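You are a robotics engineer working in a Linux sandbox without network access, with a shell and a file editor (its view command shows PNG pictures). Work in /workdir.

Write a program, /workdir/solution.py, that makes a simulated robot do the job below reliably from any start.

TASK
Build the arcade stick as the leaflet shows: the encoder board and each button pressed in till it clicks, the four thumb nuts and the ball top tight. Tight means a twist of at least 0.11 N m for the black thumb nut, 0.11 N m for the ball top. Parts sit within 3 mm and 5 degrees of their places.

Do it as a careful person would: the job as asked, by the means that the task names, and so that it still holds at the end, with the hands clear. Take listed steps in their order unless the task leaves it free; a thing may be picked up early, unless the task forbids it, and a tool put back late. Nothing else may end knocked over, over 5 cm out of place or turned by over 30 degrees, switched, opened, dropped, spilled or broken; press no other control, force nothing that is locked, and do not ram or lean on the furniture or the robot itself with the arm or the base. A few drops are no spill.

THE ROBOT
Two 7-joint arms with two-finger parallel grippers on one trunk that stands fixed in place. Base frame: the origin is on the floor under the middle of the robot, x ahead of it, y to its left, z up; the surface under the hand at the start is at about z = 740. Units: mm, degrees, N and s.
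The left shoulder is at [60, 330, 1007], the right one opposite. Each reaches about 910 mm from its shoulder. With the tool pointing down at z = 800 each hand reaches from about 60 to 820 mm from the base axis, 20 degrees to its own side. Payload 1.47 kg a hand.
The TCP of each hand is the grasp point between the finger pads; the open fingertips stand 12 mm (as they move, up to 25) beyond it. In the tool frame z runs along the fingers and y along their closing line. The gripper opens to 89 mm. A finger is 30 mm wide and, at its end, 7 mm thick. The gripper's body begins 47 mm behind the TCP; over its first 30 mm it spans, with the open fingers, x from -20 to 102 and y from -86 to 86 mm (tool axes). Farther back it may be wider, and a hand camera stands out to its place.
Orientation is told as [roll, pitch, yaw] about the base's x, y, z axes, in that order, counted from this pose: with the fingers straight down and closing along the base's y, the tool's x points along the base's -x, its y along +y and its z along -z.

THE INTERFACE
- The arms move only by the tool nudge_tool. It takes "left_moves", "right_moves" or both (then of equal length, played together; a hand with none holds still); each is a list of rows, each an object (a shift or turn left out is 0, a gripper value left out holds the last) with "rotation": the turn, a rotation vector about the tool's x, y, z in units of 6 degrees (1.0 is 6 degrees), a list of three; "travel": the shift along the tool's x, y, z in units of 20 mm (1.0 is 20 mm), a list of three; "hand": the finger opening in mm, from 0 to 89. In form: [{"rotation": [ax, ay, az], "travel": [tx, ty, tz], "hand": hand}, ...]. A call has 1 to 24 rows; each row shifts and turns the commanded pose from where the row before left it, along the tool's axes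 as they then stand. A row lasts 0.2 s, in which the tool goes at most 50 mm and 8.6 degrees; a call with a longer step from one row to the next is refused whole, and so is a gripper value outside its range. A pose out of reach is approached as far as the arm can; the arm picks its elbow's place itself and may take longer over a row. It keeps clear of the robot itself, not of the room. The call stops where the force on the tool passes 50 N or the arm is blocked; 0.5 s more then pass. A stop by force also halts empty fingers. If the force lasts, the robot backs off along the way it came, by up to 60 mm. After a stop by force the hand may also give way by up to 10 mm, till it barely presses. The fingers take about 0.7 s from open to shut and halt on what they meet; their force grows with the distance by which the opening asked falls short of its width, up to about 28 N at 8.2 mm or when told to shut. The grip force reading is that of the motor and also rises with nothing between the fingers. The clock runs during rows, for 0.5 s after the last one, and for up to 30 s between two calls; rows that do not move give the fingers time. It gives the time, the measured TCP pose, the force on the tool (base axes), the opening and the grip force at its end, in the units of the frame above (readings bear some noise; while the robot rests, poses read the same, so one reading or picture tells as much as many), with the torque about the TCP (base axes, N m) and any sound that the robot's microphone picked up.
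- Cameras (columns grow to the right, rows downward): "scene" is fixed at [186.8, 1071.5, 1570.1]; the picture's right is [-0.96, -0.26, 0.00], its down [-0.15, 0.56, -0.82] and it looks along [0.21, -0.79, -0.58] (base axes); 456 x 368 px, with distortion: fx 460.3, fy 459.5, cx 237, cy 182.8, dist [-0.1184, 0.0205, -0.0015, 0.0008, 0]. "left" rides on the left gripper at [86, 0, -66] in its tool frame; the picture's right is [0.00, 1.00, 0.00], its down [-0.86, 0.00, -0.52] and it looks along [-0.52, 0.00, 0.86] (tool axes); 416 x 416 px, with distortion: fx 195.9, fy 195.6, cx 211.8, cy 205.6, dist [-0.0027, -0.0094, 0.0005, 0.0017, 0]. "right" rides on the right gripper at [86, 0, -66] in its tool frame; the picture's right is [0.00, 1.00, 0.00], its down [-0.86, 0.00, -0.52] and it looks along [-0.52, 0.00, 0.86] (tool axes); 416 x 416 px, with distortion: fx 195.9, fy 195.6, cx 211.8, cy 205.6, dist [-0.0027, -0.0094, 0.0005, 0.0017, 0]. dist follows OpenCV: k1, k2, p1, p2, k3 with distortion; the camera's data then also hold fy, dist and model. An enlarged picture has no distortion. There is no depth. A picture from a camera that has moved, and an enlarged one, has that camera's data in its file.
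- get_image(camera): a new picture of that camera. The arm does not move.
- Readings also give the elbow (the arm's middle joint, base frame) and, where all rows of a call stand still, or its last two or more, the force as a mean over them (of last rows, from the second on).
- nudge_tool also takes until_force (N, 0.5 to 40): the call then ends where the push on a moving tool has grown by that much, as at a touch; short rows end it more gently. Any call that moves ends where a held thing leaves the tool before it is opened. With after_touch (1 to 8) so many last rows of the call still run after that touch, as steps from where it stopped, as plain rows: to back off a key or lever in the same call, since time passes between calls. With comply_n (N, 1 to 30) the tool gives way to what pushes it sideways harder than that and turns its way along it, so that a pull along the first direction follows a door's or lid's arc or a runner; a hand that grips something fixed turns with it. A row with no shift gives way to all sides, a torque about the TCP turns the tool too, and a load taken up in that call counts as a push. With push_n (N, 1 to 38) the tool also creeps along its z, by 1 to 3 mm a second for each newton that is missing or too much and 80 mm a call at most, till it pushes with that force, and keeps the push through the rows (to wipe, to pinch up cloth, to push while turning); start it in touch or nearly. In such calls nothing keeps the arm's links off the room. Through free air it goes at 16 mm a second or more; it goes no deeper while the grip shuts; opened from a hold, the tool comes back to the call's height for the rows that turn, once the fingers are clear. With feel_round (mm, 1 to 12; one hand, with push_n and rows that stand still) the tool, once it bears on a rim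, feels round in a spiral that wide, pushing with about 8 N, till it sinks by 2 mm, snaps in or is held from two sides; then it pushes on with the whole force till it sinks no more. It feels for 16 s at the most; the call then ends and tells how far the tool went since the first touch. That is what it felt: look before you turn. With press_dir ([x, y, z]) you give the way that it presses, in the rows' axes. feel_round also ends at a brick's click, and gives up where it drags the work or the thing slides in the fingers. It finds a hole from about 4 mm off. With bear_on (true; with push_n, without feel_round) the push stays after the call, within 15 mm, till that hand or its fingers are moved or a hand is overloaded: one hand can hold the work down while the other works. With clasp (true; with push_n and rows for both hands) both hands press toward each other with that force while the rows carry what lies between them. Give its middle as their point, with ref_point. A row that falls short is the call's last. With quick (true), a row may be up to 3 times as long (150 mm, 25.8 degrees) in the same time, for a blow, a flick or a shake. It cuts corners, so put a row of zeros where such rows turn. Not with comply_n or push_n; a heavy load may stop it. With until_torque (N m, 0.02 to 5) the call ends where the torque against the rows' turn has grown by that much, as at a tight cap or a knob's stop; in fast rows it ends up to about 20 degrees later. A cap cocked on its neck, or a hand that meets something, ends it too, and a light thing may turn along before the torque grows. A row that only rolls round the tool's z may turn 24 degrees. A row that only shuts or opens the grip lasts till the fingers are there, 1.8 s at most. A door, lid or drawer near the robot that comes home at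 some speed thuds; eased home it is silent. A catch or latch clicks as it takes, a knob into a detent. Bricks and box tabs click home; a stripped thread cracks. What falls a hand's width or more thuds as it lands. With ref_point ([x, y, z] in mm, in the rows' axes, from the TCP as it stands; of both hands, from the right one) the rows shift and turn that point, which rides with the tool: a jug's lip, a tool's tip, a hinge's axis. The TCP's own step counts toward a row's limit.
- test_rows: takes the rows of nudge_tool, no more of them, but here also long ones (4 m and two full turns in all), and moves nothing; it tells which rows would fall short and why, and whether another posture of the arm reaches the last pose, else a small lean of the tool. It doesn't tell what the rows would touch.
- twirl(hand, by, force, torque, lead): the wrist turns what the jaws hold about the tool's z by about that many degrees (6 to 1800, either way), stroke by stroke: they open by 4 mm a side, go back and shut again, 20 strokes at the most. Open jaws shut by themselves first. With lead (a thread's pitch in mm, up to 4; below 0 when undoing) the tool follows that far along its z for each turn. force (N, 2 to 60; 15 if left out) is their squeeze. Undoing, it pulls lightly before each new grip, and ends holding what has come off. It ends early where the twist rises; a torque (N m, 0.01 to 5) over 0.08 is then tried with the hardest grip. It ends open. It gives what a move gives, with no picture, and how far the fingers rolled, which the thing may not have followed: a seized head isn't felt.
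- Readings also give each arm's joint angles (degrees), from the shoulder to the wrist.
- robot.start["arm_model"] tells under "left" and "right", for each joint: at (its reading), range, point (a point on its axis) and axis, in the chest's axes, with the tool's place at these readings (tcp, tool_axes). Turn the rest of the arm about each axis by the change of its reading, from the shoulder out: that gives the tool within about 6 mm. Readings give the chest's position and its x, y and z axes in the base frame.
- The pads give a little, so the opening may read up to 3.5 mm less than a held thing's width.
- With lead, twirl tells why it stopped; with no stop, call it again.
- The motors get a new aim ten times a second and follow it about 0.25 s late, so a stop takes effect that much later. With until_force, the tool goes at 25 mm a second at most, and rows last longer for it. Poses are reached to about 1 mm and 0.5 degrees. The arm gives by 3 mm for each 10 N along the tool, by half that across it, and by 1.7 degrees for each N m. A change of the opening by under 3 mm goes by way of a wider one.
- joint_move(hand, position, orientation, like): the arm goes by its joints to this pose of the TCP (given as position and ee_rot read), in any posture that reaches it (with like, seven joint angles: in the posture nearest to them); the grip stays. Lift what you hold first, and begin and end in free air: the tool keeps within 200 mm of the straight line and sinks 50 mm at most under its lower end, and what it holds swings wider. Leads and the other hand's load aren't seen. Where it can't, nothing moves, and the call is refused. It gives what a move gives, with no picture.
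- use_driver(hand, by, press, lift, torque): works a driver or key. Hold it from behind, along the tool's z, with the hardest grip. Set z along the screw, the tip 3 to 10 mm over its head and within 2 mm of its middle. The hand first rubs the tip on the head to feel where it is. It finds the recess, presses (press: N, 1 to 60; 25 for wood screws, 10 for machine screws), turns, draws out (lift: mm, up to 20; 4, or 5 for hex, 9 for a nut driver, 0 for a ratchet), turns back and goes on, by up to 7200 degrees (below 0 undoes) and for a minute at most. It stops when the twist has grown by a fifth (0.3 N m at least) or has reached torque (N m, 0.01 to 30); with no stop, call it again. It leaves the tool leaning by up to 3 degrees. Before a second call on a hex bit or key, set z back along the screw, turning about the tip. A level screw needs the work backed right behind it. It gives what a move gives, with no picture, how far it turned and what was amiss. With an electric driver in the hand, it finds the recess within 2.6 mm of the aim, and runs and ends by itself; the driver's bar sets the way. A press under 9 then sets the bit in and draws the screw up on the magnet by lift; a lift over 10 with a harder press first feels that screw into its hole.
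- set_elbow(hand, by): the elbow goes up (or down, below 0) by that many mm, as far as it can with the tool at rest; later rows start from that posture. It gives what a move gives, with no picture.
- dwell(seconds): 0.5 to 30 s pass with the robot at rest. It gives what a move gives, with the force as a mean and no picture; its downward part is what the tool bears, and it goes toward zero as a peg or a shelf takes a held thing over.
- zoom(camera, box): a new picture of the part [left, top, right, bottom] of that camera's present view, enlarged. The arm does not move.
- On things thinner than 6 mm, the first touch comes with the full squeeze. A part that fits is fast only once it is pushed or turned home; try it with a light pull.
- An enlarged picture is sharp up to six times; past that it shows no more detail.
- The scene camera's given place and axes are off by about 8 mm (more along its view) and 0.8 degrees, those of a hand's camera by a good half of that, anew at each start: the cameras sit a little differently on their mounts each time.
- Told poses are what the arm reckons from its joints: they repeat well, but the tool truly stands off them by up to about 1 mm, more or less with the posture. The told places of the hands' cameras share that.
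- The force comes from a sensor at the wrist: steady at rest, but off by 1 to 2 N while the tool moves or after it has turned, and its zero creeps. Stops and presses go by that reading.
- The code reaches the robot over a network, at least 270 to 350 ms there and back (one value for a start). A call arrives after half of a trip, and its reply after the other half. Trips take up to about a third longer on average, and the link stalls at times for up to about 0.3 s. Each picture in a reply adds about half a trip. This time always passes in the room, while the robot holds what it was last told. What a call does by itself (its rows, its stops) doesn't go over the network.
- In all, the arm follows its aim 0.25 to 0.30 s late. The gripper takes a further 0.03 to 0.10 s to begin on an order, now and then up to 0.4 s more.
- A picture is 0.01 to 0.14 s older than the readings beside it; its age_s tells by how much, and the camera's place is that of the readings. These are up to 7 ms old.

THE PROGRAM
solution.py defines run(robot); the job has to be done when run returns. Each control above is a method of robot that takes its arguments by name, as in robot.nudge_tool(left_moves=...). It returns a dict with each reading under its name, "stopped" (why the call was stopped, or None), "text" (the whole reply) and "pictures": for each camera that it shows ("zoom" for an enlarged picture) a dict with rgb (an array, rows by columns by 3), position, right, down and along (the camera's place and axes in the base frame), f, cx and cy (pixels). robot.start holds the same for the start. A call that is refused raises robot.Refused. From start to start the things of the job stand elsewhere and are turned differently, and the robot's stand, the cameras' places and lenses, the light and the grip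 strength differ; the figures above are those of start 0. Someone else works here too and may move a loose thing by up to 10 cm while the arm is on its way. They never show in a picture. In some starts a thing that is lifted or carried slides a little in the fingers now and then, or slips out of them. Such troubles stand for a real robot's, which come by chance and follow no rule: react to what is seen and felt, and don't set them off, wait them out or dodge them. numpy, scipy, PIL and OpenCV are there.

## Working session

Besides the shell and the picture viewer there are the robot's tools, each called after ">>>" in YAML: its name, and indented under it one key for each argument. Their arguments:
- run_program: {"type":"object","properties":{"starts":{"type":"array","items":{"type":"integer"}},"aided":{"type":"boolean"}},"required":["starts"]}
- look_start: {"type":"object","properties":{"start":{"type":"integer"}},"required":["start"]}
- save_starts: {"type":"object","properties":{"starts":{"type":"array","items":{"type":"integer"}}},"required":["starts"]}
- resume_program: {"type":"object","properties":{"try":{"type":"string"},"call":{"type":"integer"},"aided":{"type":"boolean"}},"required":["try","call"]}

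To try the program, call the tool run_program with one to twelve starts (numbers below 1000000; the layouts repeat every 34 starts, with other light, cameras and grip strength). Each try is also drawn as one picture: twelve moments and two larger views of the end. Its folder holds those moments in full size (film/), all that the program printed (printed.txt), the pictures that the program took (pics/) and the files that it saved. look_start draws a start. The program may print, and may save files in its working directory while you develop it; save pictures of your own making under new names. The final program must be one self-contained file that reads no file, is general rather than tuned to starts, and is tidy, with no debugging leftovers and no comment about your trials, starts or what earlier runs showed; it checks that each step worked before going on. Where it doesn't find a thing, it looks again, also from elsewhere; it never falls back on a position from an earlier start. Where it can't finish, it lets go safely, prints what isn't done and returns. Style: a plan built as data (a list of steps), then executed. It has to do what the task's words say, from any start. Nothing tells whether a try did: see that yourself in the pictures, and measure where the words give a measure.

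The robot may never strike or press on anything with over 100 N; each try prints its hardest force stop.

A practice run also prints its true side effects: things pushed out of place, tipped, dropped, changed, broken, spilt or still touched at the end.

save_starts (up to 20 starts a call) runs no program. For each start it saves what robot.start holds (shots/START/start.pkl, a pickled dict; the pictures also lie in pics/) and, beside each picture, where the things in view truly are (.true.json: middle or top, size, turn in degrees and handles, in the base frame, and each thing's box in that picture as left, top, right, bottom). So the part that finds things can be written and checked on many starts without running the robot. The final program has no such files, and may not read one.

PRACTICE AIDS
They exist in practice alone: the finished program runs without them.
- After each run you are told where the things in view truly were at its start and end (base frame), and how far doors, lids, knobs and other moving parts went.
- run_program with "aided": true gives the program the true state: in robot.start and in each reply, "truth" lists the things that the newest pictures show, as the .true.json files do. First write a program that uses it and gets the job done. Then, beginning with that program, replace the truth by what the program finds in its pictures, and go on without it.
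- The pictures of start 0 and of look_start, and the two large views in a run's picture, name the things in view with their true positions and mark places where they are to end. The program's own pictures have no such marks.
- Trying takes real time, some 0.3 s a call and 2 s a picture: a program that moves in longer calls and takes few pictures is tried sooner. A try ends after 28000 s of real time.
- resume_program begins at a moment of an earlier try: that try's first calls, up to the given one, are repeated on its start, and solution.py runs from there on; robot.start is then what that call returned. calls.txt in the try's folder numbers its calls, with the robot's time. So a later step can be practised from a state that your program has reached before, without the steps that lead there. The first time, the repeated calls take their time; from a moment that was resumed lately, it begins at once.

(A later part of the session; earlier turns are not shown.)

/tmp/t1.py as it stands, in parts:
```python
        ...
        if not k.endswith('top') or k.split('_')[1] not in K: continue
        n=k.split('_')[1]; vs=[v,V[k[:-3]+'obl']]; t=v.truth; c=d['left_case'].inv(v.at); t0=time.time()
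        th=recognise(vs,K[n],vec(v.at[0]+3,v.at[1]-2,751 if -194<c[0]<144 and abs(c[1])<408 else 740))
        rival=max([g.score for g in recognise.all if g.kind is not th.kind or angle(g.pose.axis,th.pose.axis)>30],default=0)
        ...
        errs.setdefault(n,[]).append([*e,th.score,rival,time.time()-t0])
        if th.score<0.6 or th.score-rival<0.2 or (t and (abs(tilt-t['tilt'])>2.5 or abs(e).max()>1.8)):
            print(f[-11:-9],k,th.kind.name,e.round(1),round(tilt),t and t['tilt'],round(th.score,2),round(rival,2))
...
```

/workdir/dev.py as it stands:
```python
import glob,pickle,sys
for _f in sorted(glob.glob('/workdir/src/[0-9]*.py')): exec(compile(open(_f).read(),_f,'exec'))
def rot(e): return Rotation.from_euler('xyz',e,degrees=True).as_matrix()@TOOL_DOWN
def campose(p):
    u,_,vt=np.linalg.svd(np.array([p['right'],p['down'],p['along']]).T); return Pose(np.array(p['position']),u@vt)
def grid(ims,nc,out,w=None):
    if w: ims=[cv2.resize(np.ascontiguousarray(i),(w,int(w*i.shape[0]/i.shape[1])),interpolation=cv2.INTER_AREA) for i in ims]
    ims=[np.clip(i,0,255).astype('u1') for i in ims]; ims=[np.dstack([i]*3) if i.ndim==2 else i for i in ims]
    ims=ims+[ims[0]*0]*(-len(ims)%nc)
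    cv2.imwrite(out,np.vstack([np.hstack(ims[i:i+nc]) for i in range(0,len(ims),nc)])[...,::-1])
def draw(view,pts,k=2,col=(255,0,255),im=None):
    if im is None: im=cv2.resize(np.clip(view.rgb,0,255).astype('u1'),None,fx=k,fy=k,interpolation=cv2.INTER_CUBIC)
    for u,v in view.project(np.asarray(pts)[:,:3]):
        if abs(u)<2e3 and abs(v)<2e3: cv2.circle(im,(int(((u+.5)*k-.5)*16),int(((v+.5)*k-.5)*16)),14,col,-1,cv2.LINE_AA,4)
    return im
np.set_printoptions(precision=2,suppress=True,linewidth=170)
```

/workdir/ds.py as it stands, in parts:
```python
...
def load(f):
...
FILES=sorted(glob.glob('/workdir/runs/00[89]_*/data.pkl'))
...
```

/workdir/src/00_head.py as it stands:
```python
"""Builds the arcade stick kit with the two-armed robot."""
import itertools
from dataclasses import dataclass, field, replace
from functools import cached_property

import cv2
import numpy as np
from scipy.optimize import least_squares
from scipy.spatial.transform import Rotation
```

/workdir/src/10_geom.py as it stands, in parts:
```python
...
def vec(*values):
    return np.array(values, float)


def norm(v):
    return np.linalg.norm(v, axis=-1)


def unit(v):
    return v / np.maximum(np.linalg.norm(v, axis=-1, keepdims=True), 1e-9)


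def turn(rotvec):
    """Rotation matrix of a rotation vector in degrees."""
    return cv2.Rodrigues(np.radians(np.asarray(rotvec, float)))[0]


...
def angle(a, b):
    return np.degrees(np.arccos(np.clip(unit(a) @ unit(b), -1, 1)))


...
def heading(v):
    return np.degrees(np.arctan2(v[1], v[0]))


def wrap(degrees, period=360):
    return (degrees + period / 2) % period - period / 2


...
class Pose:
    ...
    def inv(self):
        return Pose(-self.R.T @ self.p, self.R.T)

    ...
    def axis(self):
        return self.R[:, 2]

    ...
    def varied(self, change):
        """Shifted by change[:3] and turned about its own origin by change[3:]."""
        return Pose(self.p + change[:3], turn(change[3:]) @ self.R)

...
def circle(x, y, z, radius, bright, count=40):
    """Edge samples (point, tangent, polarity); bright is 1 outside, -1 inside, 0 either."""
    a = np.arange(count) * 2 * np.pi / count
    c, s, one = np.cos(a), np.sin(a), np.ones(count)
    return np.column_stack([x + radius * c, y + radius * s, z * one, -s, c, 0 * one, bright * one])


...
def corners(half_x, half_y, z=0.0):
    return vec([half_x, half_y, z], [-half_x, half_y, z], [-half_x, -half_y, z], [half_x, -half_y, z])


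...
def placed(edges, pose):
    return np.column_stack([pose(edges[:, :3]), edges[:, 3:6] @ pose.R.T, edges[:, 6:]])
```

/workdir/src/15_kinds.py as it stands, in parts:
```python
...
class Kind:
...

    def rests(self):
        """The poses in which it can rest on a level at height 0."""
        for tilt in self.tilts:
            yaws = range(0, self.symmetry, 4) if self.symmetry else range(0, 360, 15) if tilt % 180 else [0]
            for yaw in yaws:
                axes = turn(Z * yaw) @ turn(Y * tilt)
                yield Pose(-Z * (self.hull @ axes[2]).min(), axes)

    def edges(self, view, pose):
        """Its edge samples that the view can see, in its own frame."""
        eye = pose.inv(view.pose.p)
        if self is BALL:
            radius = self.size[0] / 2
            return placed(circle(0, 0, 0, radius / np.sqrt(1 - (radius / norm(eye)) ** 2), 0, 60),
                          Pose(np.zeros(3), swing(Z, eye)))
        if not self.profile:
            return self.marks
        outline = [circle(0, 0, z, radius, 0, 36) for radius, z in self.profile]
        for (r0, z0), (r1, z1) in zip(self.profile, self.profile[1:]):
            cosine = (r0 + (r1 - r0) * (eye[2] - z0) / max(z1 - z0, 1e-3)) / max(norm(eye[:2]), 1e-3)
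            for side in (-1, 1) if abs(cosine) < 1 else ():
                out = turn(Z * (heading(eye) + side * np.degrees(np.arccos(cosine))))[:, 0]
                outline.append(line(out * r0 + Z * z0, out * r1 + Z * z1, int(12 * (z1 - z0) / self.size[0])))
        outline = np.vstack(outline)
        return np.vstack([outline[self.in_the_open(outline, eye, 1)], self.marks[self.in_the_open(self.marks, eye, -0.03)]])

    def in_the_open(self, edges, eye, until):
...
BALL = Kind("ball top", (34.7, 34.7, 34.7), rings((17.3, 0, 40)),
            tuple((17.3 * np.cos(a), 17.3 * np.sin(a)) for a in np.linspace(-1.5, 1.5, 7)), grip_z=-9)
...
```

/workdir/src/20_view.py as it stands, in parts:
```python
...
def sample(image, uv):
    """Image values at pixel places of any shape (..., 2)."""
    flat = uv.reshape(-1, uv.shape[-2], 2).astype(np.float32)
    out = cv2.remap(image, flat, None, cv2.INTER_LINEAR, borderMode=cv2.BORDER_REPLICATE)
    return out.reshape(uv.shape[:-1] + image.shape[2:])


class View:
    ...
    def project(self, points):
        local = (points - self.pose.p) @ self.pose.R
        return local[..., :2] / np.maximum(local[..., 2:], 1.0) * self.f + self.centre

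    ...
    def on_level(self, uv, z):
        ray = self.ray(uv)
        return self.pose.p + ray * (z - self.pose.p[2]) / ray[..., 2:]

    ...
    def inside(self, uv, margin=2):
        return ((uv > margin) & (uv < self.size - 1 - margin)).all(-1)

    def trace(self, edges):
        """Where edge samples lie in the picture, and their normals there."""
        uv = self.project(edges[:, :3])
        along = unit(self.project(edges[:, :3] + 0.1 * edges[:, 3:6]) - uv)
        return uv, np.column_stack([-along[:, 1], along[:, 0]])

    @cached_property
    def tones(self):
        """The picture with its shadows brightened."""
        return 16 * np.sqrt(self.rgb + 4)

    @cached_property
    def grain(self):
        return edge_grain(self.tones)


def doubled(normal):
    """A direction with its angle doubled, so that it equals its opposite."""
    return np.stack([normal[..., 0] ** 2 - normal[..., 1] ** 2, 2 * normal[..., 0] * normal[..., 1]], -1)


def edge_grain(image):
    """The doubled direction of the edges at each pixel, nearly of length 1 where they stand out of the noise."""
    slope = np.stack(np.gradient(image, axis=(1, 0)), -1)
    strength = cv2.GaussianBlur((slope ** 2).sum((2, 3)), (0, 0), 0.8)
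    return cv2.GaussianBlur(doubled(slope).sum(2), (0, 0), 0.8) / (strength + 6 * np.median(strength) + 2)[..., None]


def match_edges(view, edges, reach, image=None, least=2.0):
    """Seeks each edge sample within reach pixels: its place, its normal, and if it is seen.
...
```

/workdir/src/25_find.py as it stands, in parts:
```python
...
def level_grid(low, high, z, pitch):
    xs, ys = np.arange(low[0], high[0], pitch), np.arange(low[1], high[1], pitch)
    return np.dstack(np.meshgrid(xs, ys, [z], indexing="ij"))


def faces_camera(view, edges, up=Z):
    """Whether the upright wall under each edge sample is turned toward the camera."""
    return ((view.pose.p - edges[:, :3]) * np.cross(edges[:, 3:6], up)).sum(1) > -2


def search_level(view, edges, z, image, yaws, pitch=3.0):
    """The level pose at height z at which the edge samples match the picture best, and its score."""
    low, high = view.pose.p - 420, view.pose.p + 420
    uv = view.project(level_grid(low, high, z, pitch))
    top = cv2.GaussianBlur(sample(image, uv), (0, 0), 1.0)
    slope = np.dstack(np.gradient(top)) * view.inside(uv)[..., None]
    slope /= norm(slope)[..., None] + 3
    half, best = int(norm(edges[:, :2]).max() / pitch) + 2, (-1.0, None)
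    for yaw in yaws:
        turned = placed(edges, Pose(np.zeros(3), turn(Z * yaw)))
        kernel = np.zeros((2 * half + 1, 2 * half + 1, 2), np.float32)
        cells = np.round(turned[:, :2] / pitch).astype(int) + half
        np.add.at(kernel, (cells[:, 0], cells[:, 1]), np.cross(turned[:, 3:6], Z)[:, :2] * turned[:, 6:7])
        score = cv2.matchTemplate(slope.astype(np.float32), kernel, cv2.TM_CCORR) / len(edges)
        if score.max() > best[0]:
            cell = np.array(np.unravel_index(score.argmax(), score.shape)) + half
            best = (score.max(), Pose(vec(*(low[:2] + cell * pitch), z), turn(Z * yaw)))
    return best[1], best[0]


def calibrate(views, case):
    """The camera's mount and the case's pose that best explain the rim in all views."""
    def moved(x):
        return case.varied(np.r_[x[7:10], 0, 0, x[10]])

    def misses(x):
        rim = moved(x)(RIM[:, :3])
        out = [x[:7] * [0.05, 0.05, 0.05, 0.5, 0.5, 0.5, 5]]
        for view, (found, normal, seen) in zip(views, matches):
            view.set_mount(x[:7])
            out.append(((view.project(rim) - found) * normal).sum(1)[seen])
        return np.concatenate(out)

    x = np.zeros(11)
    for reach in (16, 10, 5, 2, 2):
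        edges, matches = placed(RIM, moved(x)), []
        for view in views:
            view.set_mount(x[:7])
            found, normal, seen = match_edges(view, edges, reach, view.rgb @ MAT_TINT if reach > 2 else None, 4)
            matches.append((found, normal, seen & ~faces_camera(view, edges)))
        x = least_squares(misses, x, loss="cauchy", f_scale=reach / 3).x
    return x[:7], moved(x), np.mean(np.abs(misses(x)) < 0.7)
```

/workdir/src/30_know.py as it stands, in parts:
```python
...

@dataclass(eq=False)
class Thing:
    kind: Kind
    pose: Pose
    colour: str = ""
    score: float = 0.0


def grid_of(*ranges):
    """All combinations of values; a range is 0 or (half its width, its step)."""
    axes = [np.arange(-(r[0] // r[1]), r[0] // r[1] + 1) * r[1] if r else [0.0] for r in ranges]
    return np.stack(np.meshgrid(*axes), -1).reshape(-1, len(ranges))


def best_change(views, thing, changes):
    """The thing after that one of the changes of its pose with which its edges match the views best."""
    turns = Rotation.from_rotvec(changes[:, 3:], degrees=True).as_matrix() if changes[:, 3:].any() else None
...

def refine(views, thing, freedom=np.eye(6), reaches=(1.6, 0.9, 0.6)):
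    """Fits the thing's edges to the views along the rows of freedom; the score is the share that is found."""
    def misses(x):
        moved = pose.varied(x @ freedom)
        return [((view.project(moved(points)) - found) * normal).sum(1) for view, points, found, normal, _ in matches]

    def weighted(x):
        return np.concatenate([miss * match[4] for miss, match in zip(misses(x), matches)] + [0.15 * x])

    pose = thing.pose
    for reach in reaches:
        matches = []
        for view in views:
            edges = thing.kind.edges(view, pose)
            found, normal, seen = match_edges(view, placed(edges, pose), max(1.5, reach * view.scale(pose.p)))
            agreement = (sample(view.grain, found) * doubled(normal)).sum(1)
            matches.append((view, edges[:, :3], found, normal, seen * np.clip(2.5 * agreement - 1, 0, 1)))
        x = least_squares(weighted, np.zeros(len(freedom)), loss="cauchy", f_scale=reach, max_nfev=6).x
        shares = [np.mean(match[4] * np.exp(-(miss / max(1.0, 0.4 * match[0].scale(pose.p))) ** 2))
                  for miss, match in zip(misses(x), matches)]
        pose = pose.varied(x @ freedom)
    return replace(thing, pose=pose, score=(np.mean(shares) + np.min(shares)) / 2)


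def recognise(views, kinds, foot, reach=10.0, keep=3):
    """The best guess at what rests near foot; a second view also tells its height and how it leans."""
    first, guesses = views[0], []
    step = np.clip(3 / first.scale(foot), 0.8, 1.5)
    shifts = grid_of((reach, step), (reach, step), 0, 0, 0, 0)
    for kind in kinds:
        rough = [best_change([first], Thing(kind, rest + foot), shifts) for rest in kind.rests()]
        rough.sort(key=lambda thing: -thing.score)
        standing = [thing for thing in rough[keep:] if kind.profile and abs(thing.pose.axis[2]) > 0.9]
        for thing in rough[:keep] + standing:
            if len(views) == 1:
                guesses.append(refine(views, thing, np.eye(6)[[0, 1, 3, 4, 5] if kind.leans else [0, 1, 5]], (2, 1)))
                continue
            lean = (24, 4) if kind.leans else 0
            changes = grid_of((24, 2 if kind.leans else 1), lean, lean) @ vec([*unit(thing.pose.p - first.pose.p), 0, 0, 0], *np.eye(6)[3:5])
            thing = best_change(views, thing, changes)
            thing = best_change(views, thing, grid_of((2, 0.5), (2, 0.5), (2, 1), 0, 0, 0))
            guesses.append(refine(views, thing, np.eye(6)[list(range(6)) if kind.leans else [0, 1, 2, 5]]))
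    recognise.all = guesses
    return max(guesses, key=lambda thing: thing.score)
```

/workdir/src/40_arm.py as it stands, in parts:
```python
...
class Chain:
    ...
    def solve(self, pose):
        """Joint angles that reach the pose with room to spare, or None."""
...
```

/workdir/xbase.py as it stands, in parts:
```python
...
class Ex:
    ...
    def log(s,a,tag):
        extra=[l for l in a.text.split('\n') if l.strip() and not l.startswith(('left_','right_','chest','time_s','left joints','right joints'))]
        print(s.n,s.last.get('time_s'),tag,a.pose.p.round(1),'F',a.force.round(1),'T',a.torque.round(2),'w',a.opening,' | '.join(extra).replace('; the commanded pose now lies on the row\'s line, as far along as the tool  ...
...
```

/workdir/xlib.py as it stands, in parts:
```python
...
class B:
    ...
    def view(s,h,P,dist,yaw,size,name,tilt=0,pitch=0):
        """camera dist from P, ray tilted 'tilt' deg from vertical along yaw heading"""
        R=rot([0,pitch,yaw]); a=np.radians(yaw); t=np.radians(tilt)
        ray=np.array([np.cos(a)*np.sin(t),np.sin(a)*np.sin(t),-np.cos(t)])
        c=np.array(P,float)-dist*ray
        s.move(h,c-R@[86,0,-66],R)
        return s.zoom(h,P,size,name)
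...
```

View /workdir/my/v.png

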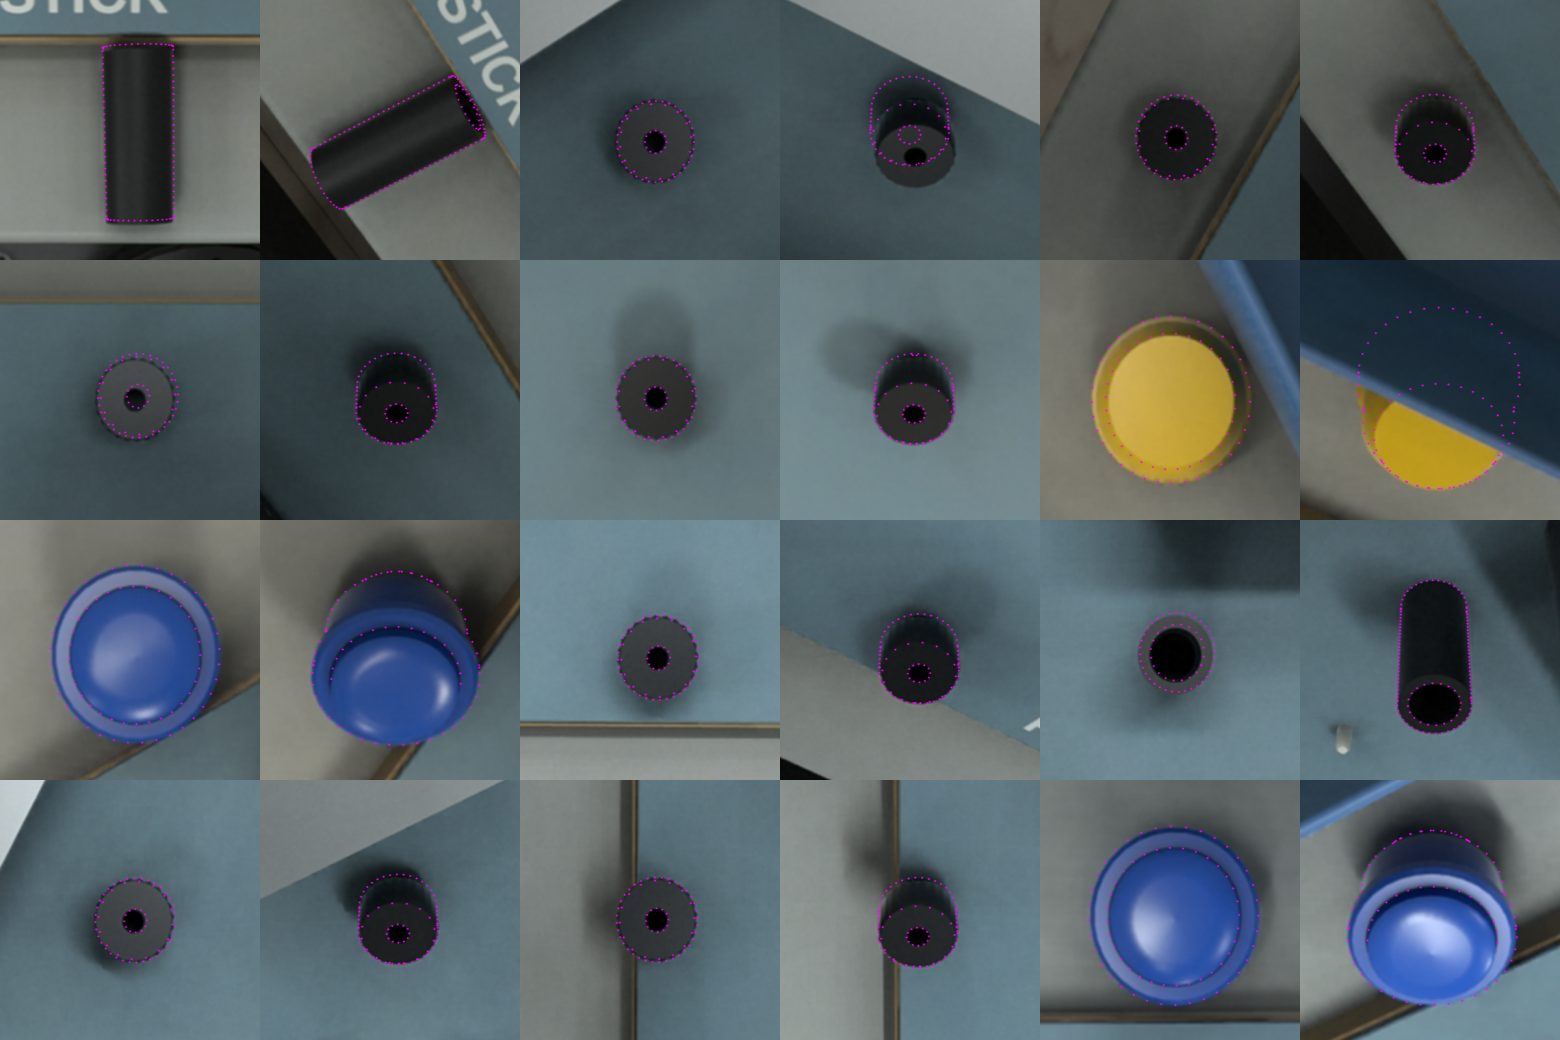

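```bash
cd /workdir && python3 - <<'E'
s=open('src/30_know.py').read()
s=s[:s.index("def recognise")]+'''def in_depth(first, second, thing):
    """Finds the height and lean of a thing that fits the first view; the views may disagree a little sideways."""
    ray = unit(thing.pose.p - first.pose.p)
    across = unit(np.cross(ray, thing.pose.p - second.pose.p))
    ways = vec([*ray, 0, 0, 0], [*across, 0, 0, 0], *FREE[3:5])
    if thing.kind.leans:
        thing = best_change([first, second], thing, grid_of((30, 2), 0, (24, 4), (24, 4)) @ ways)
        thing = best_change([first, second], thing, grid_of((3, 1), (3, 1), (3, 1), 0, 0, (3, 1.5)))
        return refine([first, second], thing, FREE, (2.5, 1.6, 0.9, 0.6))
    moved = best_change([second], thing, grid_of((26, 0.7), (2, 0.25), 0, 0) @ ways)
    slack = across * ((moved.pose.p - thing.pose.p) @ across)
    second = copy.copy(second)
    second.pose += -slack
    return refine([first, second], replace(moved, pose=moved.pose + -slack), FREE[[0, 1, 2, 5]])


def recognise(views, kinds, foot, levels=(), reach=10.0):
    """The best guess at what rests near foot. With two views, guesses that rest on one of the levels go first."""
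    first, guesses = views[0], []
    step = np.clip(3 / first.scale(foot), 0.8, 1.4)
    shifts = grid_of((reach, step), (reach, step), 0, 0, 0, 0)
    for kind in kinds:
        rough = sorted((best_change([first], Thing(kind, rest + foot), shifts) for rest in kind.rests()), key=doubt)
        for thing in rough[:2] + [t for t in rough[2:] if kind.profile and abs(t.pose.axis[2]) > 0.9]:
            thing = refine([first], thing, LEVEL, (2, 1))
            if len(views) == 2:
                thing = in_depth(*views, thing)
                rise = min((level - thing.lowest for level in levels), key=abs, default=99)
                if abs(rise) < 2.2 and not kind.leans:
                    thing.pose = Pose(first.on_level(first.project(thing.pose.p), thing.pose.p[2] + rise), thing.pose.R)
                elif not kind.leans:
                    thing.score *= 0.7
            guesses.append(thing)
    recognise.all = guesses
    best = min(guesses, key=doubt)
    return replace(best, colour=colour_at(first, best.pose.p, 0.42 * min(best.kind.size[:2])))


def colour_at(view, point, radius):
    """Names the colour round a point by its richest pixels, or its tone by what lies about it."""
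    uv, scale = view.project(point), view.scale(point)
    disc = np.vstack([circle(0, 0, 0, radius * share, 0, 16)[:, :2] for share in (0.4, 0.6, 0.8, 1)])
    pixels = sample(view.rgb, uv + disc * scale)
    richness = np.ptp(pixels, axis=1) / (pixels.max(1) + 25)
    if np.percentile(richness, 75) > 0.38:
        hue = cv2.cvtColor(pixels[richness >= np.median(richness)].mean(0)[None, None], cv2.COLOR_RGB2HSV)[0, 0, 0]
        return min(HUES, key=lambda name: abs(wrap(hue - HUES[name])))
    around = np.percentile(sample(view.gray, uv + circle(0, 0, 0, radius + 14, 0)[:, :2] * scale), 70)
    return "white" if np.median(pixels) > 0.85 * around else "black"


def blobs(view, z):
    """Places at height z where something small differs from its ground."""
    grid = level_grid(view.pose.p - 330, view.pose.p + 330, z, 2.0)
    uv = view.project(grid)
    top = np.uint8(np.minimum(sample(view.tones, uv), 255))
    places = []
    for window, spread in ((31, 4.5), (17, 2.0)):
        odd = np.minimum(norm(np.float32(top) - cv2.medianBlur(top, window)) / 30, 1)
        odd = cv2.GaussianBlur(odd, (0, 0), spread) * view.inside(uv, 6)
        for place in grid[(odd >= cv2.dilate(odd, np.ones((9, 9)))) & (odd > 0.22 + 0.012 * (31 - window))]:
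            if all(norm(place - other) > 9 for other in places):
                places.append(place)
    return places


def small_things(view, places, level_at):
    """The buttons, nuts, sleeve and ball that the view shows at these places."""
    for place in places:
        colour = colour_at(view, place, 7)
        kinds = [kind for kind, colours in COLOURS.items() if colour in colours or (kind is SMALL and colour == "black")]
        thing = recognise([view], kinds, vec(*place[:2], level_at(place)), reach=5 if colour == "black" else 9)
        if thing.score > 0.3 and thing.colour in COLOURS[thing.kind]:
            yield thing


def large_thing(view, kind, levels):
    """The best match in the view for a part that there is only one of."""
    guesses = []
    for level in levels:
        middle = Pose(vec(*view.pose.p[:2], level + kind.size[2] / 2))
        edges = kind.edges(view, middle)
        pose, _ = search_level(view, edges, middle.p[2] + np.median(edges[:, 2]), range(0, kind.symmetry or 1, 4), 1.5)
        guesses.append(refine([view], Thing(kind, Pose(vec(*pose.p[:2], middle.p[2]), pose.R)),
                              FREE if kind.leans else LEVEL, (4, 2, 1)))
    return min(guesses, key=doubt)
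'''
s=s.replace('''    score: float = 0.0

''','''    score: float = 0.0

    @property
    def lowest(self):
        return self.pose(self.kind.hull)[:, 2].min()


def doubt(thing):
    return -thing.score

''',1).replace("freedom=np.eye(6)","freedom").replace('''
@dataclass(eq=False)
class Thing''','''
FREE = np.eye(6)
LEVEL = FREE[[0, 1, 5]]
HUES = {"red": 0, "yellow": 50, "green": 130, "blue": 222}
COLOURS = {LARGE: tuple(HUES), BALL: ("red",), SMALL: ("white",), NUT: ("black",), SLEEVE: ("black",)}


@dataclass(eq=False)
class Thing''')
open('src/30_know.py','w').write(s)
s=open('src/25_find.py').read()
a,b=s.index("def search_level"),s.index("def calibrate")
s=s[:a]+'''def search_level(view, edges, z, yaws, pitch, image=None):
    """The level pose at height z at which the edge samples match the picture best, and its score."""
    half = int(norm(edges[:, :2]).max() / pitch) + 2
    span = min(420, 1.4 * (view.pose.p[2] - z) * view.size[0] / view.f)
    grid = level_grid(view.pose.p - span, view.pose.p + span, z, pitch)
    uv = view.project(grid)
    if image is None:
        slope = -edge_grain(sample(view.tones, uv)) * [1, -1]
    else:
        slope = np.dstack(np.gradient(cv2.GaussianBlur(sample(image, uv), (0, 0), 1.0)))
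        slope /= norm(slope)[..., None] + 3
    slope, best = np.float32(slope * view.inside(uv)[..., None]), (None, -1.0)
    for yaw in yaws:
        turned = placed(edges, Pose(np.zeros(3), turn(Z * yaw)))
        normal = np.cross(turned[:, 3:6], Z)[:, :2]
        kernel = np.zeros((2 * half + 1, 2 * half + 1, 2), np.float32)
        cells = np.round(turned[:, :2] / pitch).astype(int) + half
        np.add.at(kernel, (cells[:, 0], cells[:, 1]), doubled(normal) if image is None else normal * turned[:, 6:7])
        score = cv2.matchTemplate(slope, kernel, cv2.TM_CCORR) / len(edges)
        if score.max() > best[1]:
            row, column = np.unravel_index(score.argmax(), score.shape)
            best = Pose(grid[row + half, column + half], turn(Z * yaw)), score.max()
    return best


'''+s[b:]
open('src/25_find.py','w').write(s)
s=open('src/00_head.py').read().replace("import itertools","import copy\nimport itertools"); open('src/00_head.py','w').write(s)
s=open('/tmp/t1.py').read().replace("else 740))","else 740),(740,751,763.5))").replace("th.score<0.6 or","th.score<0.45 or")
open('/tmp/t1.py','w').write(s)
E
python3 /tmp/t1.py
cat > /tmp/t2.py <<'E'
from ds import *
import time
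ims=[]
for f in FILES:
    d,V=load(f); c=d['left_case']; t0=time.time(); found=[]; nb=0
    def level(p): q=c.inv(p); return 751 if -194<q[0]<144 and abs(q[1])<408 else 740
    def ok(p):
        q=c.inv(p); return -245<q[0]<290 and -475<q[1]<440 and not(abs(q[0])<92 and abs(q[1])<137) and not (abs(q[0]+25)<132 and abs(q[1]-290)<87)
    for k,v in V.items():
        if 'sur' not in k: continue
        pl=[p for p in blobs(v,759) if ok(p)]; nb+=len(pl)
        ts=list(small_things(v,pl,level))+[large_thing(v,K,l) for K,l in((LEVER,(740,751)),(WASHER,(763.5,)),(BOARD,(748,)))]
        for t in ts: t.v=v
        found+=[t for t in ts if t.score>.3 and ok(t.pose.p)]
    keep=[]
    for t in sorted(found,key=lambda t:-t.score-(t.kind not in COLOURS and t.score>.5)):
        if all(norm((t.pose.p-o.pose.p)[:2])>(max(o.kind.size[:2])+t.kind.size[0])*.4 for o in keep): keep.append(t)
    print(f[-11:-9],nb,round(time.time()-t0),'miss',[(t['name'],t['centre']) for t in d['truth'] if 'panel' not in t['name'] and not any(norm(o.pose.p-t['centre'])<13 and o.kind.name.split()[-1] in t['name'] for o in keep)])
    print('   ',' '.join(K.name[:5]+str([int(t.score*100) for t in keep if t.kind is K]).replace(' ','') for K in (LARGE,BALL,SMALL,NUT,SLEEVE,LEVER,BOARD,WASHER)))
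    for K,n in ((LARGE,8),(BALL,1),(SMALL,2),(NUT,4),(SLEEVE,1)):
        for t in [t for t in keep if t.kind is K][max(0,n-1-(K is SMALL)):n+2]:
            if K in(LARGE,BALL) and t.score>.6: continue
            im=cv2.resize(cv2.getRectSubPix(t.v.rgb,(64,64),tuple(t.v.project(t.pose.p))),(110,110)); cv2.putText(im,f"{f[-11:-9]} {K.name[:3]} {int(t.score*100)}",(2,12),0,.45,(255,0,255)); ims.append(im)
grid(ims,14,'my/v.png')
E
python3 /tmp/t2.py
```

```text
28 left_sleeve_1_top sleeve [-0.9 -0.8  0. ] 90 90 0.68 0.68
28 right_washer_7_top dust washer [-1.4 -1.1  0.5] 0 0 0.35 0
t7 right_button_2_top large button [-0.2  0.9  0. ] 0 0 0.74 0.59
t7 right_button_4_top large button [-0.7  0.5  0. ] 0 0 0.71 0.53
t7 right_button_7_top large button [-0.7  0.   0. ] 0 0 0.64 0.46
10 right_button_3_top large button [-1.  -0.2  0.8] 82 82 0.46 0.29
10 right_washer_5_top dust washer [ 0.1 -0.7  0.5] 0 0 0.42 0
15 right_washer_6_top dust washer [-0.7 -0.5  0.5] 0 0 0.35 0
18 right_nut_1_top thumb nut [ 0.2 -0.5  0. ] 180 180 0.45 0.3
21 left_nut_3_top thumb nut [ 0.2 -0.5 -1. ] 0 90 0.28 0.16
21 right_board_2_top encoder board [-0.9 -0.1  1.8] 17 16 0.6 0
21 right_button_3_top large button [-0.5 -0.2  0. ] 0 0 0.69 0.51
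21 right_sleeve_7_top sleeve [ 2.5  1.7 -1.9] 0 0 0.4 0.22
24 right_button_2_top large button [-0.6 -0.3  0.8] 82 82 0.46 0.27
24 right_washer_7_top dust washer [ 1.3 -0.5  0.5] 0 0 0.34 0
26 right_unit_4_top lever unit [-2.   0.3  0. ] 0 0 0.53 0
26 right_washer_6_top dust washer [-0.9  0.3  0.5] 0 0 0.44 0
sleeve 8 [-0.18 -0.19  0.13  0.72  0.28  0.42] [1.04 0.78 0.8  0.14]
nut 32 [-0.35 -0.42 -0.03  0.59  0.31  0.42] [0.45 0.43 0.17 0.07]
red 8 [-0.11 -0.01  0.26  0.81  0.3   0.34] [0.8  0.67 0.   0.05]
button 18 [-0.53  0.25  0.17  0.61  0.38  0.35] [0.38 0.5  0.32 0.1 ]
board 8 [-0.27 -0.08  0.82  0.71  0.    0.56] [0.31 0.64 0.5  0.09]
unit 8 [-0.57  0.14  0.    0.59  0.    0.15] [0.6  0.45 0.   0.05]
washer 8 [-0.27 -0.45  0.5   0.48  0.    0.11] [0.78 0.44 0.   0.14]
Still running in the background as job /tmp/bash_jobs.1000/972fab4724de (pid 2971).
```

View /workdir/my/v.png

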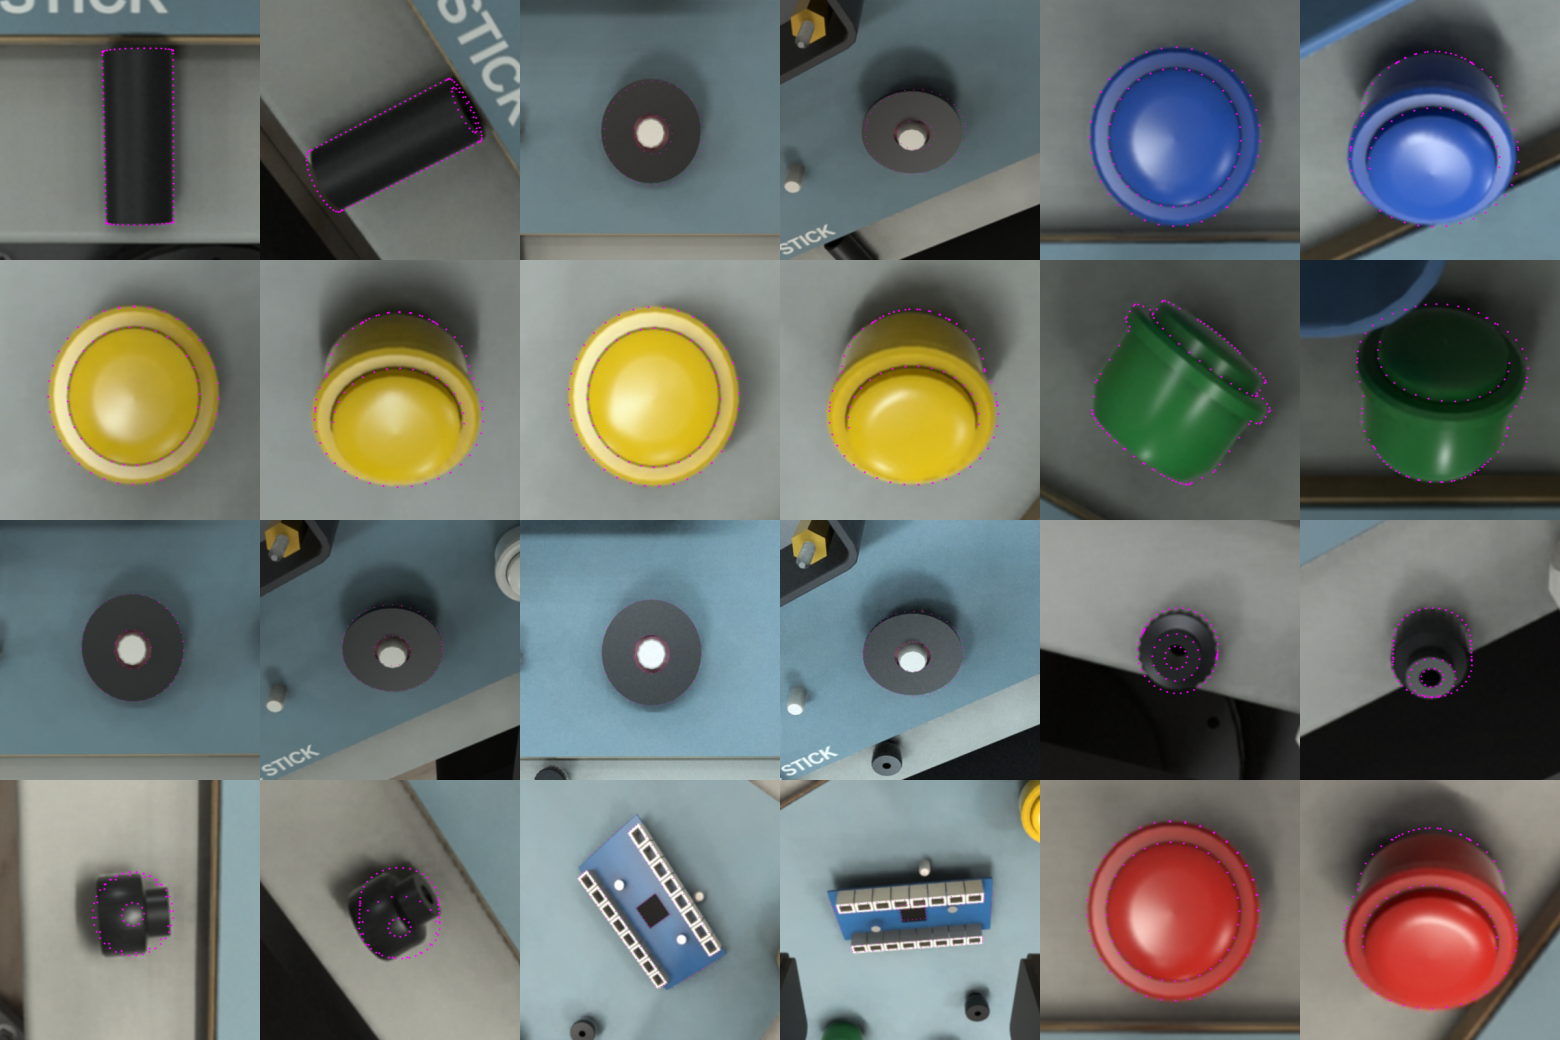

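```bash
cd /workdir && cat /tmp/bash_jobs.1000/972fab4724de/stdout | tail -3; kill -- -$(cat /tmp/bash_jobs.1000/972fab4724de/pid); env | grep -i thread; python3 - <<'E'
s=open('src/15_kinds.py').read()
s=s.replace('''        eye = pose.inv(view.pose.p)
        if self is BALL:''','''        if not self.profile:
            return self.marks
        eye = pose.inv(view.pose.p)
        return placed(self.outline(round(angle(eye, Z)), 1.2 ** round(np.log(norm(eye)) / np.log(1.2))),
                      Pose(np.zeros(3), turn(Z * heading(eye))))

    @cache
    def outline(self, slant, distance):
        """The edge samples of a round part, as seen from that many degrees off its axis toward x."""
        eye = turn(Y * slant) @ Z * distance
        if self is BALL:''').replace('''        if not self.profile:
            return self.marks
        outline =''','''        outline =''').replace('''    def rests(self):
        """The poses in which it can rest on a level at height 0."""
''','''    @cached_property
    def rests(self):
        """The poses in which it can rest on a level at height 0."""
        poses = []
''').replace("yield Pose(-Z * (self.hull @ axes[2]).min(), axes)","poses.append(Pose(-Z * (self.hull @ axes[2]).min(), axes))\n        return poses")
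open('src/15_kinds.py','w').write(s)
s=open('src/00_head.py').read().replace("import cached_property","import cache, cached_property"); open('src/00_head.py','w').write(s)
s=open('src/20_view.py').read().replace("6 * np.median(strength) + 2)","6 * np.median(strength) + 20)"); open('src/20_view.py','w').write(s)
s=open('src/10_geom.py').read().replace("return np.linalg.norm(v, axis=-1)",'return np.sqrt(np.einsum("...i,...i", v, v))').replace("np.maximum(np.linalg.norm(v, axis=-1, keepdims=True), 1e-9)","np.maximum(norm(v), 1e-9)[..., None]"); open('src/10_geom.py','w').write(s)
s=open('src/30_know.py').read().replace("kind.rests()","kind.rests")
a,b=s.index("def refine"),s.index("def in_depth")
s=s[:a]+'''def refine(views, thing, freedom, reaches=(1.6, 0.9, 0.6)):
    """Fits the thing's edges to the views along the rows of freedom; the score is the share that is found."""
    pose = thing.pose
    for reach in reaches:
        parts = []
        for view in views:
            edges, scale = placed(thing.kind.edges(view, pose), pose), view.scale(pose.p)
            found, normal, seen = match_edges(view, edges, max(1.5, reach * scale))
            trust = seen * np.clip(4 * (sample(view.grain, found) * doubled(normal)).sum(1) - 0.5, 0, 1)
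            points, normal = edges[:, :3], normal / max(1.0, 0.4 * scale)
            moves = freedom[:, None, :3] + np.cross(np.radians(freedom[:, None, 3:]), points - pose.p)
            uv = view.project(points)
            parts.append((((view.project(points + moves) - uv) * normal).sum(2).T, ((found - uv) * normal).sum(1), trust))
        slopes, misses, trust = map(np.concatenate, zip(*parts))
        x = np.zeros(len(freedom))
        for slack in (3 * reach, 2 * reach, reach, reach):
            weighted = slopes.T * trust / (1 + ((misses - slopes @ x) / slack) ** 2)
            x = np.linalg.solve(weighted @ slopes + 0.02 * np.eye(len(x)), weighted @ misses)
        shares = [np.mean(trust * np.exp(-(misses - slopes @ x) ** 2)) for slopes, misses, trust in parts]
        pose = pose.varied(x @ freedom)
    return replace(thing, pose=pose, score=(np.mean(shares) + np.min(shares)) / 2)


'''+s[b:]
s=s.replace("rough[:2] + [t for t in rough[2:]","rough[:3] + [t for t in rough[3:]")
open('src/30_know.py','w').write(s)
E
export OMP_NUM_THREADS=1 OPENBLAS_NUM_THREADS=1; python3 /tmp/t1.py; sed -i 's/for f in FILES:/for f in FILES[:int(sys.argv[1])]:/' /tmp/t2.py; timeout 300 python3 -m cProfile -s tottime /tmp/t2.py 1 | head -22
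```

```text
board 8 [-0.27 -0.08  0.82  0.71  0.    0.56] [0.31 0.64 0.5  0.09]
unit 8 [-0.57  0.14  0.    0.59  0.    0.15] [0.6  0.45 0.   0.05]
washer 8 [-0.27 -0.45  0.5   0.48  0.    0.11] [0.78 0.44 0.   0.14]
28 left_sleeve_1_top sleeve [-0.9 -0.8  0. ] 90 90 0.72 0.72
28 right_button_3_top large button [-0.9  0.6  0. ] 180 180 0.47 0.34
28 right_washer_7_top dust washer [-1.5 -1.2  0.5] 0 0 0.36 0
t7 right_button_2_top large button [-0.2  0.8  0. ] 0 0 0.74 0.62
t7 right_button_4_top large button [-0.8  0.5  0. ] 0 0 0.73 0.54
t7 right_button_7_top large button [-0.6  0.   0. ] 0 0 0.63 0.51
10 right_washer_5_top dust washer [ 0.1 -0.7  0.5] 0 0 0.36 0
18 right_nut_1_top thumb nut [ 0.2 -0.4  0. ] 180 180 0.48 0.32
21 right_board_2_top encoder board [-1.  -0.3  1.9] 17 16 0.62 0
21 right_button_3_top large button [-0.5 -0.2  0. ] 0 0 0.68 0.49
21 right_button_5_top large button [-0.9 -0.2  0. ] 0 0 0.58 0.45
26 right_button_3_top large button [-1.1  0.8  0. ] 0 0 0.71 0.53
26 right_unit_4_top lever unit [-2.   0.4  0. ] 0 0 0.54 0
sleeve 8 [-0.52 -0.37  0.44  0.78  0.3   0.25] [0.28 0.4  0.17 0.07]
nut 32 [-0.33 -0.44 -0.01  0.66  0.35  0.24] [0.46 0.43 0.02 0.06]
red 8 [-0.06  0.15  0.26  0.73  0.32  0.15] [0.81 0.75 0.   0.06]
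button 18 [-0.53  0.26  0.17  0.64  0.43  0.18] [0.37 0.46 0.32 0.09]
board 8 [-0.29 -0.1   0.85  0.71  0.04  0.56] [0.32 0.64 0.52 0.09]
unit 8 [-0.58  0.13  0.    0.6   0.    0.13] [0.56 0.44 0.   0.04]
washer 8 [-0.49 -0.52  0.5   0.59  0.    0.08] [0.64 0.46 0.   0.18]
28 238 36 miss [('shaft sleeve', [220.0, 70.0, 747.0]), ('black thumb nut', [387.0, 286.0, 758.0])]
    large[82,74,69,64,61,58,46,37] ball [88] small[77,68,43,38,38,36,36,35,35,34,32,31,31,30,30,30] thumb[73,71,65,59,58,49,48,45,44,43,43,43,43,43,42,41,40,40,39,39,39,39,38,37,37,37,36,33,33,32,32,32,30] sleev[41,41,40,39,38,34,34,33,31,30,30,30] lever[77] encod[67,36] dust [78]
         5069946 function calls (5053644 primitive calls) in 37.333 seconds

   Ordered by: internal time

   ncalls  tottime  percall  cumtime  percall filename:lineno(function)
      552   19.834    0.036   19.834    0.036 {matchTemplate}
    12323    1.917    0.000    8.243    0.001 30_know.py:33(best_change)
    60193    1.547    0.000    1.547    0.000 {method 'reduce' of 'numpy.ufunc' objects}
    21589    1.328    0.000    1.328    0.000 {remap}
    66537    1.287    0.000    1.287    0.000 20_view.py:30(project)
     2079    0.653    0.000    4.419    0.002 30_know.py:48(refine)
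    39425    0.480    0.000    0.480    0.000 {Rodrigues}
     4182    0.478    0.000    1.169    0.000 20_view.py:77(match_edges)
   100714    0.423    0.000    0.423    0.000 {built-in method numpy._core._multiarray_umath.c_einsum}
    61841    0.410    0.000    0.532    0.000 _shape_base_impl.py:628(column_stack)
   100714    0.396    0.000    0.974    0.000 10_geom.py:12(norm)
    50829    0.361    0.000    0.379    0.000 10_geom.py:59(__call__)
    17355    0.327    0.000    0.346    0.000 shape_base.py:380(stack)
       24    0.310    0.013   22.657    0.944 25_find.py:19(search_level)
    17087    0.300    0.000    0.628    0.000 20_view.py:65(doubled)
```

```bash
cd /workdir && python3 - <<'E'
s=open('src/25_find.py').read()
s=s.replace('''    span = min(420, 1.4 * (view.pose.p[2] - z) * view.size[0] / view.f)
    grid = level_grid(view.pose.p - span, view.pose.p + span, z, pitch)
''','''    grid = ground_of(view, z, pitch)
''').replace('''def faces_camera''','''def ground_of(view, z, pitch):
    """A level grid over what the view shows at height z."""
    ends = view.on_level((corners(1, 1)[:, :2] + 1) * view.size / 2, z)
    return level_grid(np.maximum(ends.min(0), view.pose.p - 420) - 20, np.minimum(ends.max(0), view.pose.p + 420) + 20, z, pitch)


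def faces_camera''')
open('src/25_find.py','w').write(s)
s=open('src/30_know.py').read()
s=s.replace("level_grid(view.pose.p - 330, view.pose.p + 330, z, 2.0)","ground_of(view, z, 2.0)").replace("kind.symmetry or 1, 4), 1.5)","kind.symmetry or 1, 5), 2.0)")
s=s.replace('''    return "white" if np.median(pixels) > 0.85 * around else "black"''','''    return ("black", "gray", "white")[np.searchsorted([0.7, 1.05], np.median(pixels) / around)]''')
s=s.replace('''SMALL: ("white",), NUT: ("black",), SLEEVE: ("black",)}''','''SMALL: ("white", "gray"), NUT: ("black", "gray"), SLEEVE: ("black", "gray")}''').replace(''' or (kind is SMALL and colour == "black")''','')
open('src/30_know.py','w').write(s)
s=open('/tmp/t2.py').read().replace("if t.kind is K]).replace","if t.kind is K][:9 if K is LARGE else 7 if K is NUT else 4]).replace"); open('/tmp/t2.py','w').write(s)
E
export OMP_NUM_THREADS=1 OPENBLAS_NUM_THREADS=1; timeout 500 python3 /tmp/t2.py 8
```

```text
28 251 17 miss [('shaft sleeve', [220.0, 70.0, 747.0]), ('black thumb nut', [387.0, 286.0, 758.0])]
    large[82,75,69,64,63,62,55,46,34] ball [] small[77,68,39,38] thumb[73,70,60,51,50,49,49] sleev[62,48,45,41] lever[76] encod[67,41] dust [78]
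t7 255 16 miss []
    large[91,89,86,77,70,62,56,50,50] ball [] small[77,67,51,50] thumb[83,73,72,50,50,49,48] sleev[87,49,46,45] lever[78,36] encod[73] dust [82]
10 293 20 miss []
    large[90,88,75,71,68,63,58,56,42] ball [] small[79,76,49,48] thumb[80,78,78,71,52,51,50] sleev[67,60,58,55] lever[77] encod[66] dust [79]
15 243 17 miss [('encoder board', [606.0, -230.0, 748.0])]
    large[89,88,75,72,70,68,67,61,60] ball [] small[74,63,42,37] thumb[81,69,68,61,56,52,51] sleev[64,52,51,51] lever[82] encod[] dust [81]
18 302 18 miss []
    large[90,83,82,75,71,65,63,58,45] ball [71] small[76,54,52,52] thumb[79,76,70,61,56,55,52] sleev[73,56,54,52] lever[79] encod[72] dust [76]
21 288 17 miss []
    large[86,68,66,65,64,62,56,52,52] ball [] small[83,51,47,46] thumb[65,65,63,58,56,52,52] sleev[72,54,52,52] lever[74] encod[62] dust [83]
24 266 16 miss [('encoder board', [600.0, -353.0, 755.0])]
    large[91,79,68,66,62,58,54,54,46] ball [] small[69,52,45,44] thumb[79,67,66,61,52,51,51] sleev[75,53,47,46] lever[59] encod[] dust [82]
26 253 15 miss [('encoder board', [449.0, -299.0, 754.0])]
    large[89,80,78,72,66,66,62,57,54] ball [] small[81,73,50,45] thumb[77,76,74,71,57,52,51] sleev[85,50,50,49] lever[74] encod[] dust [77]
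```

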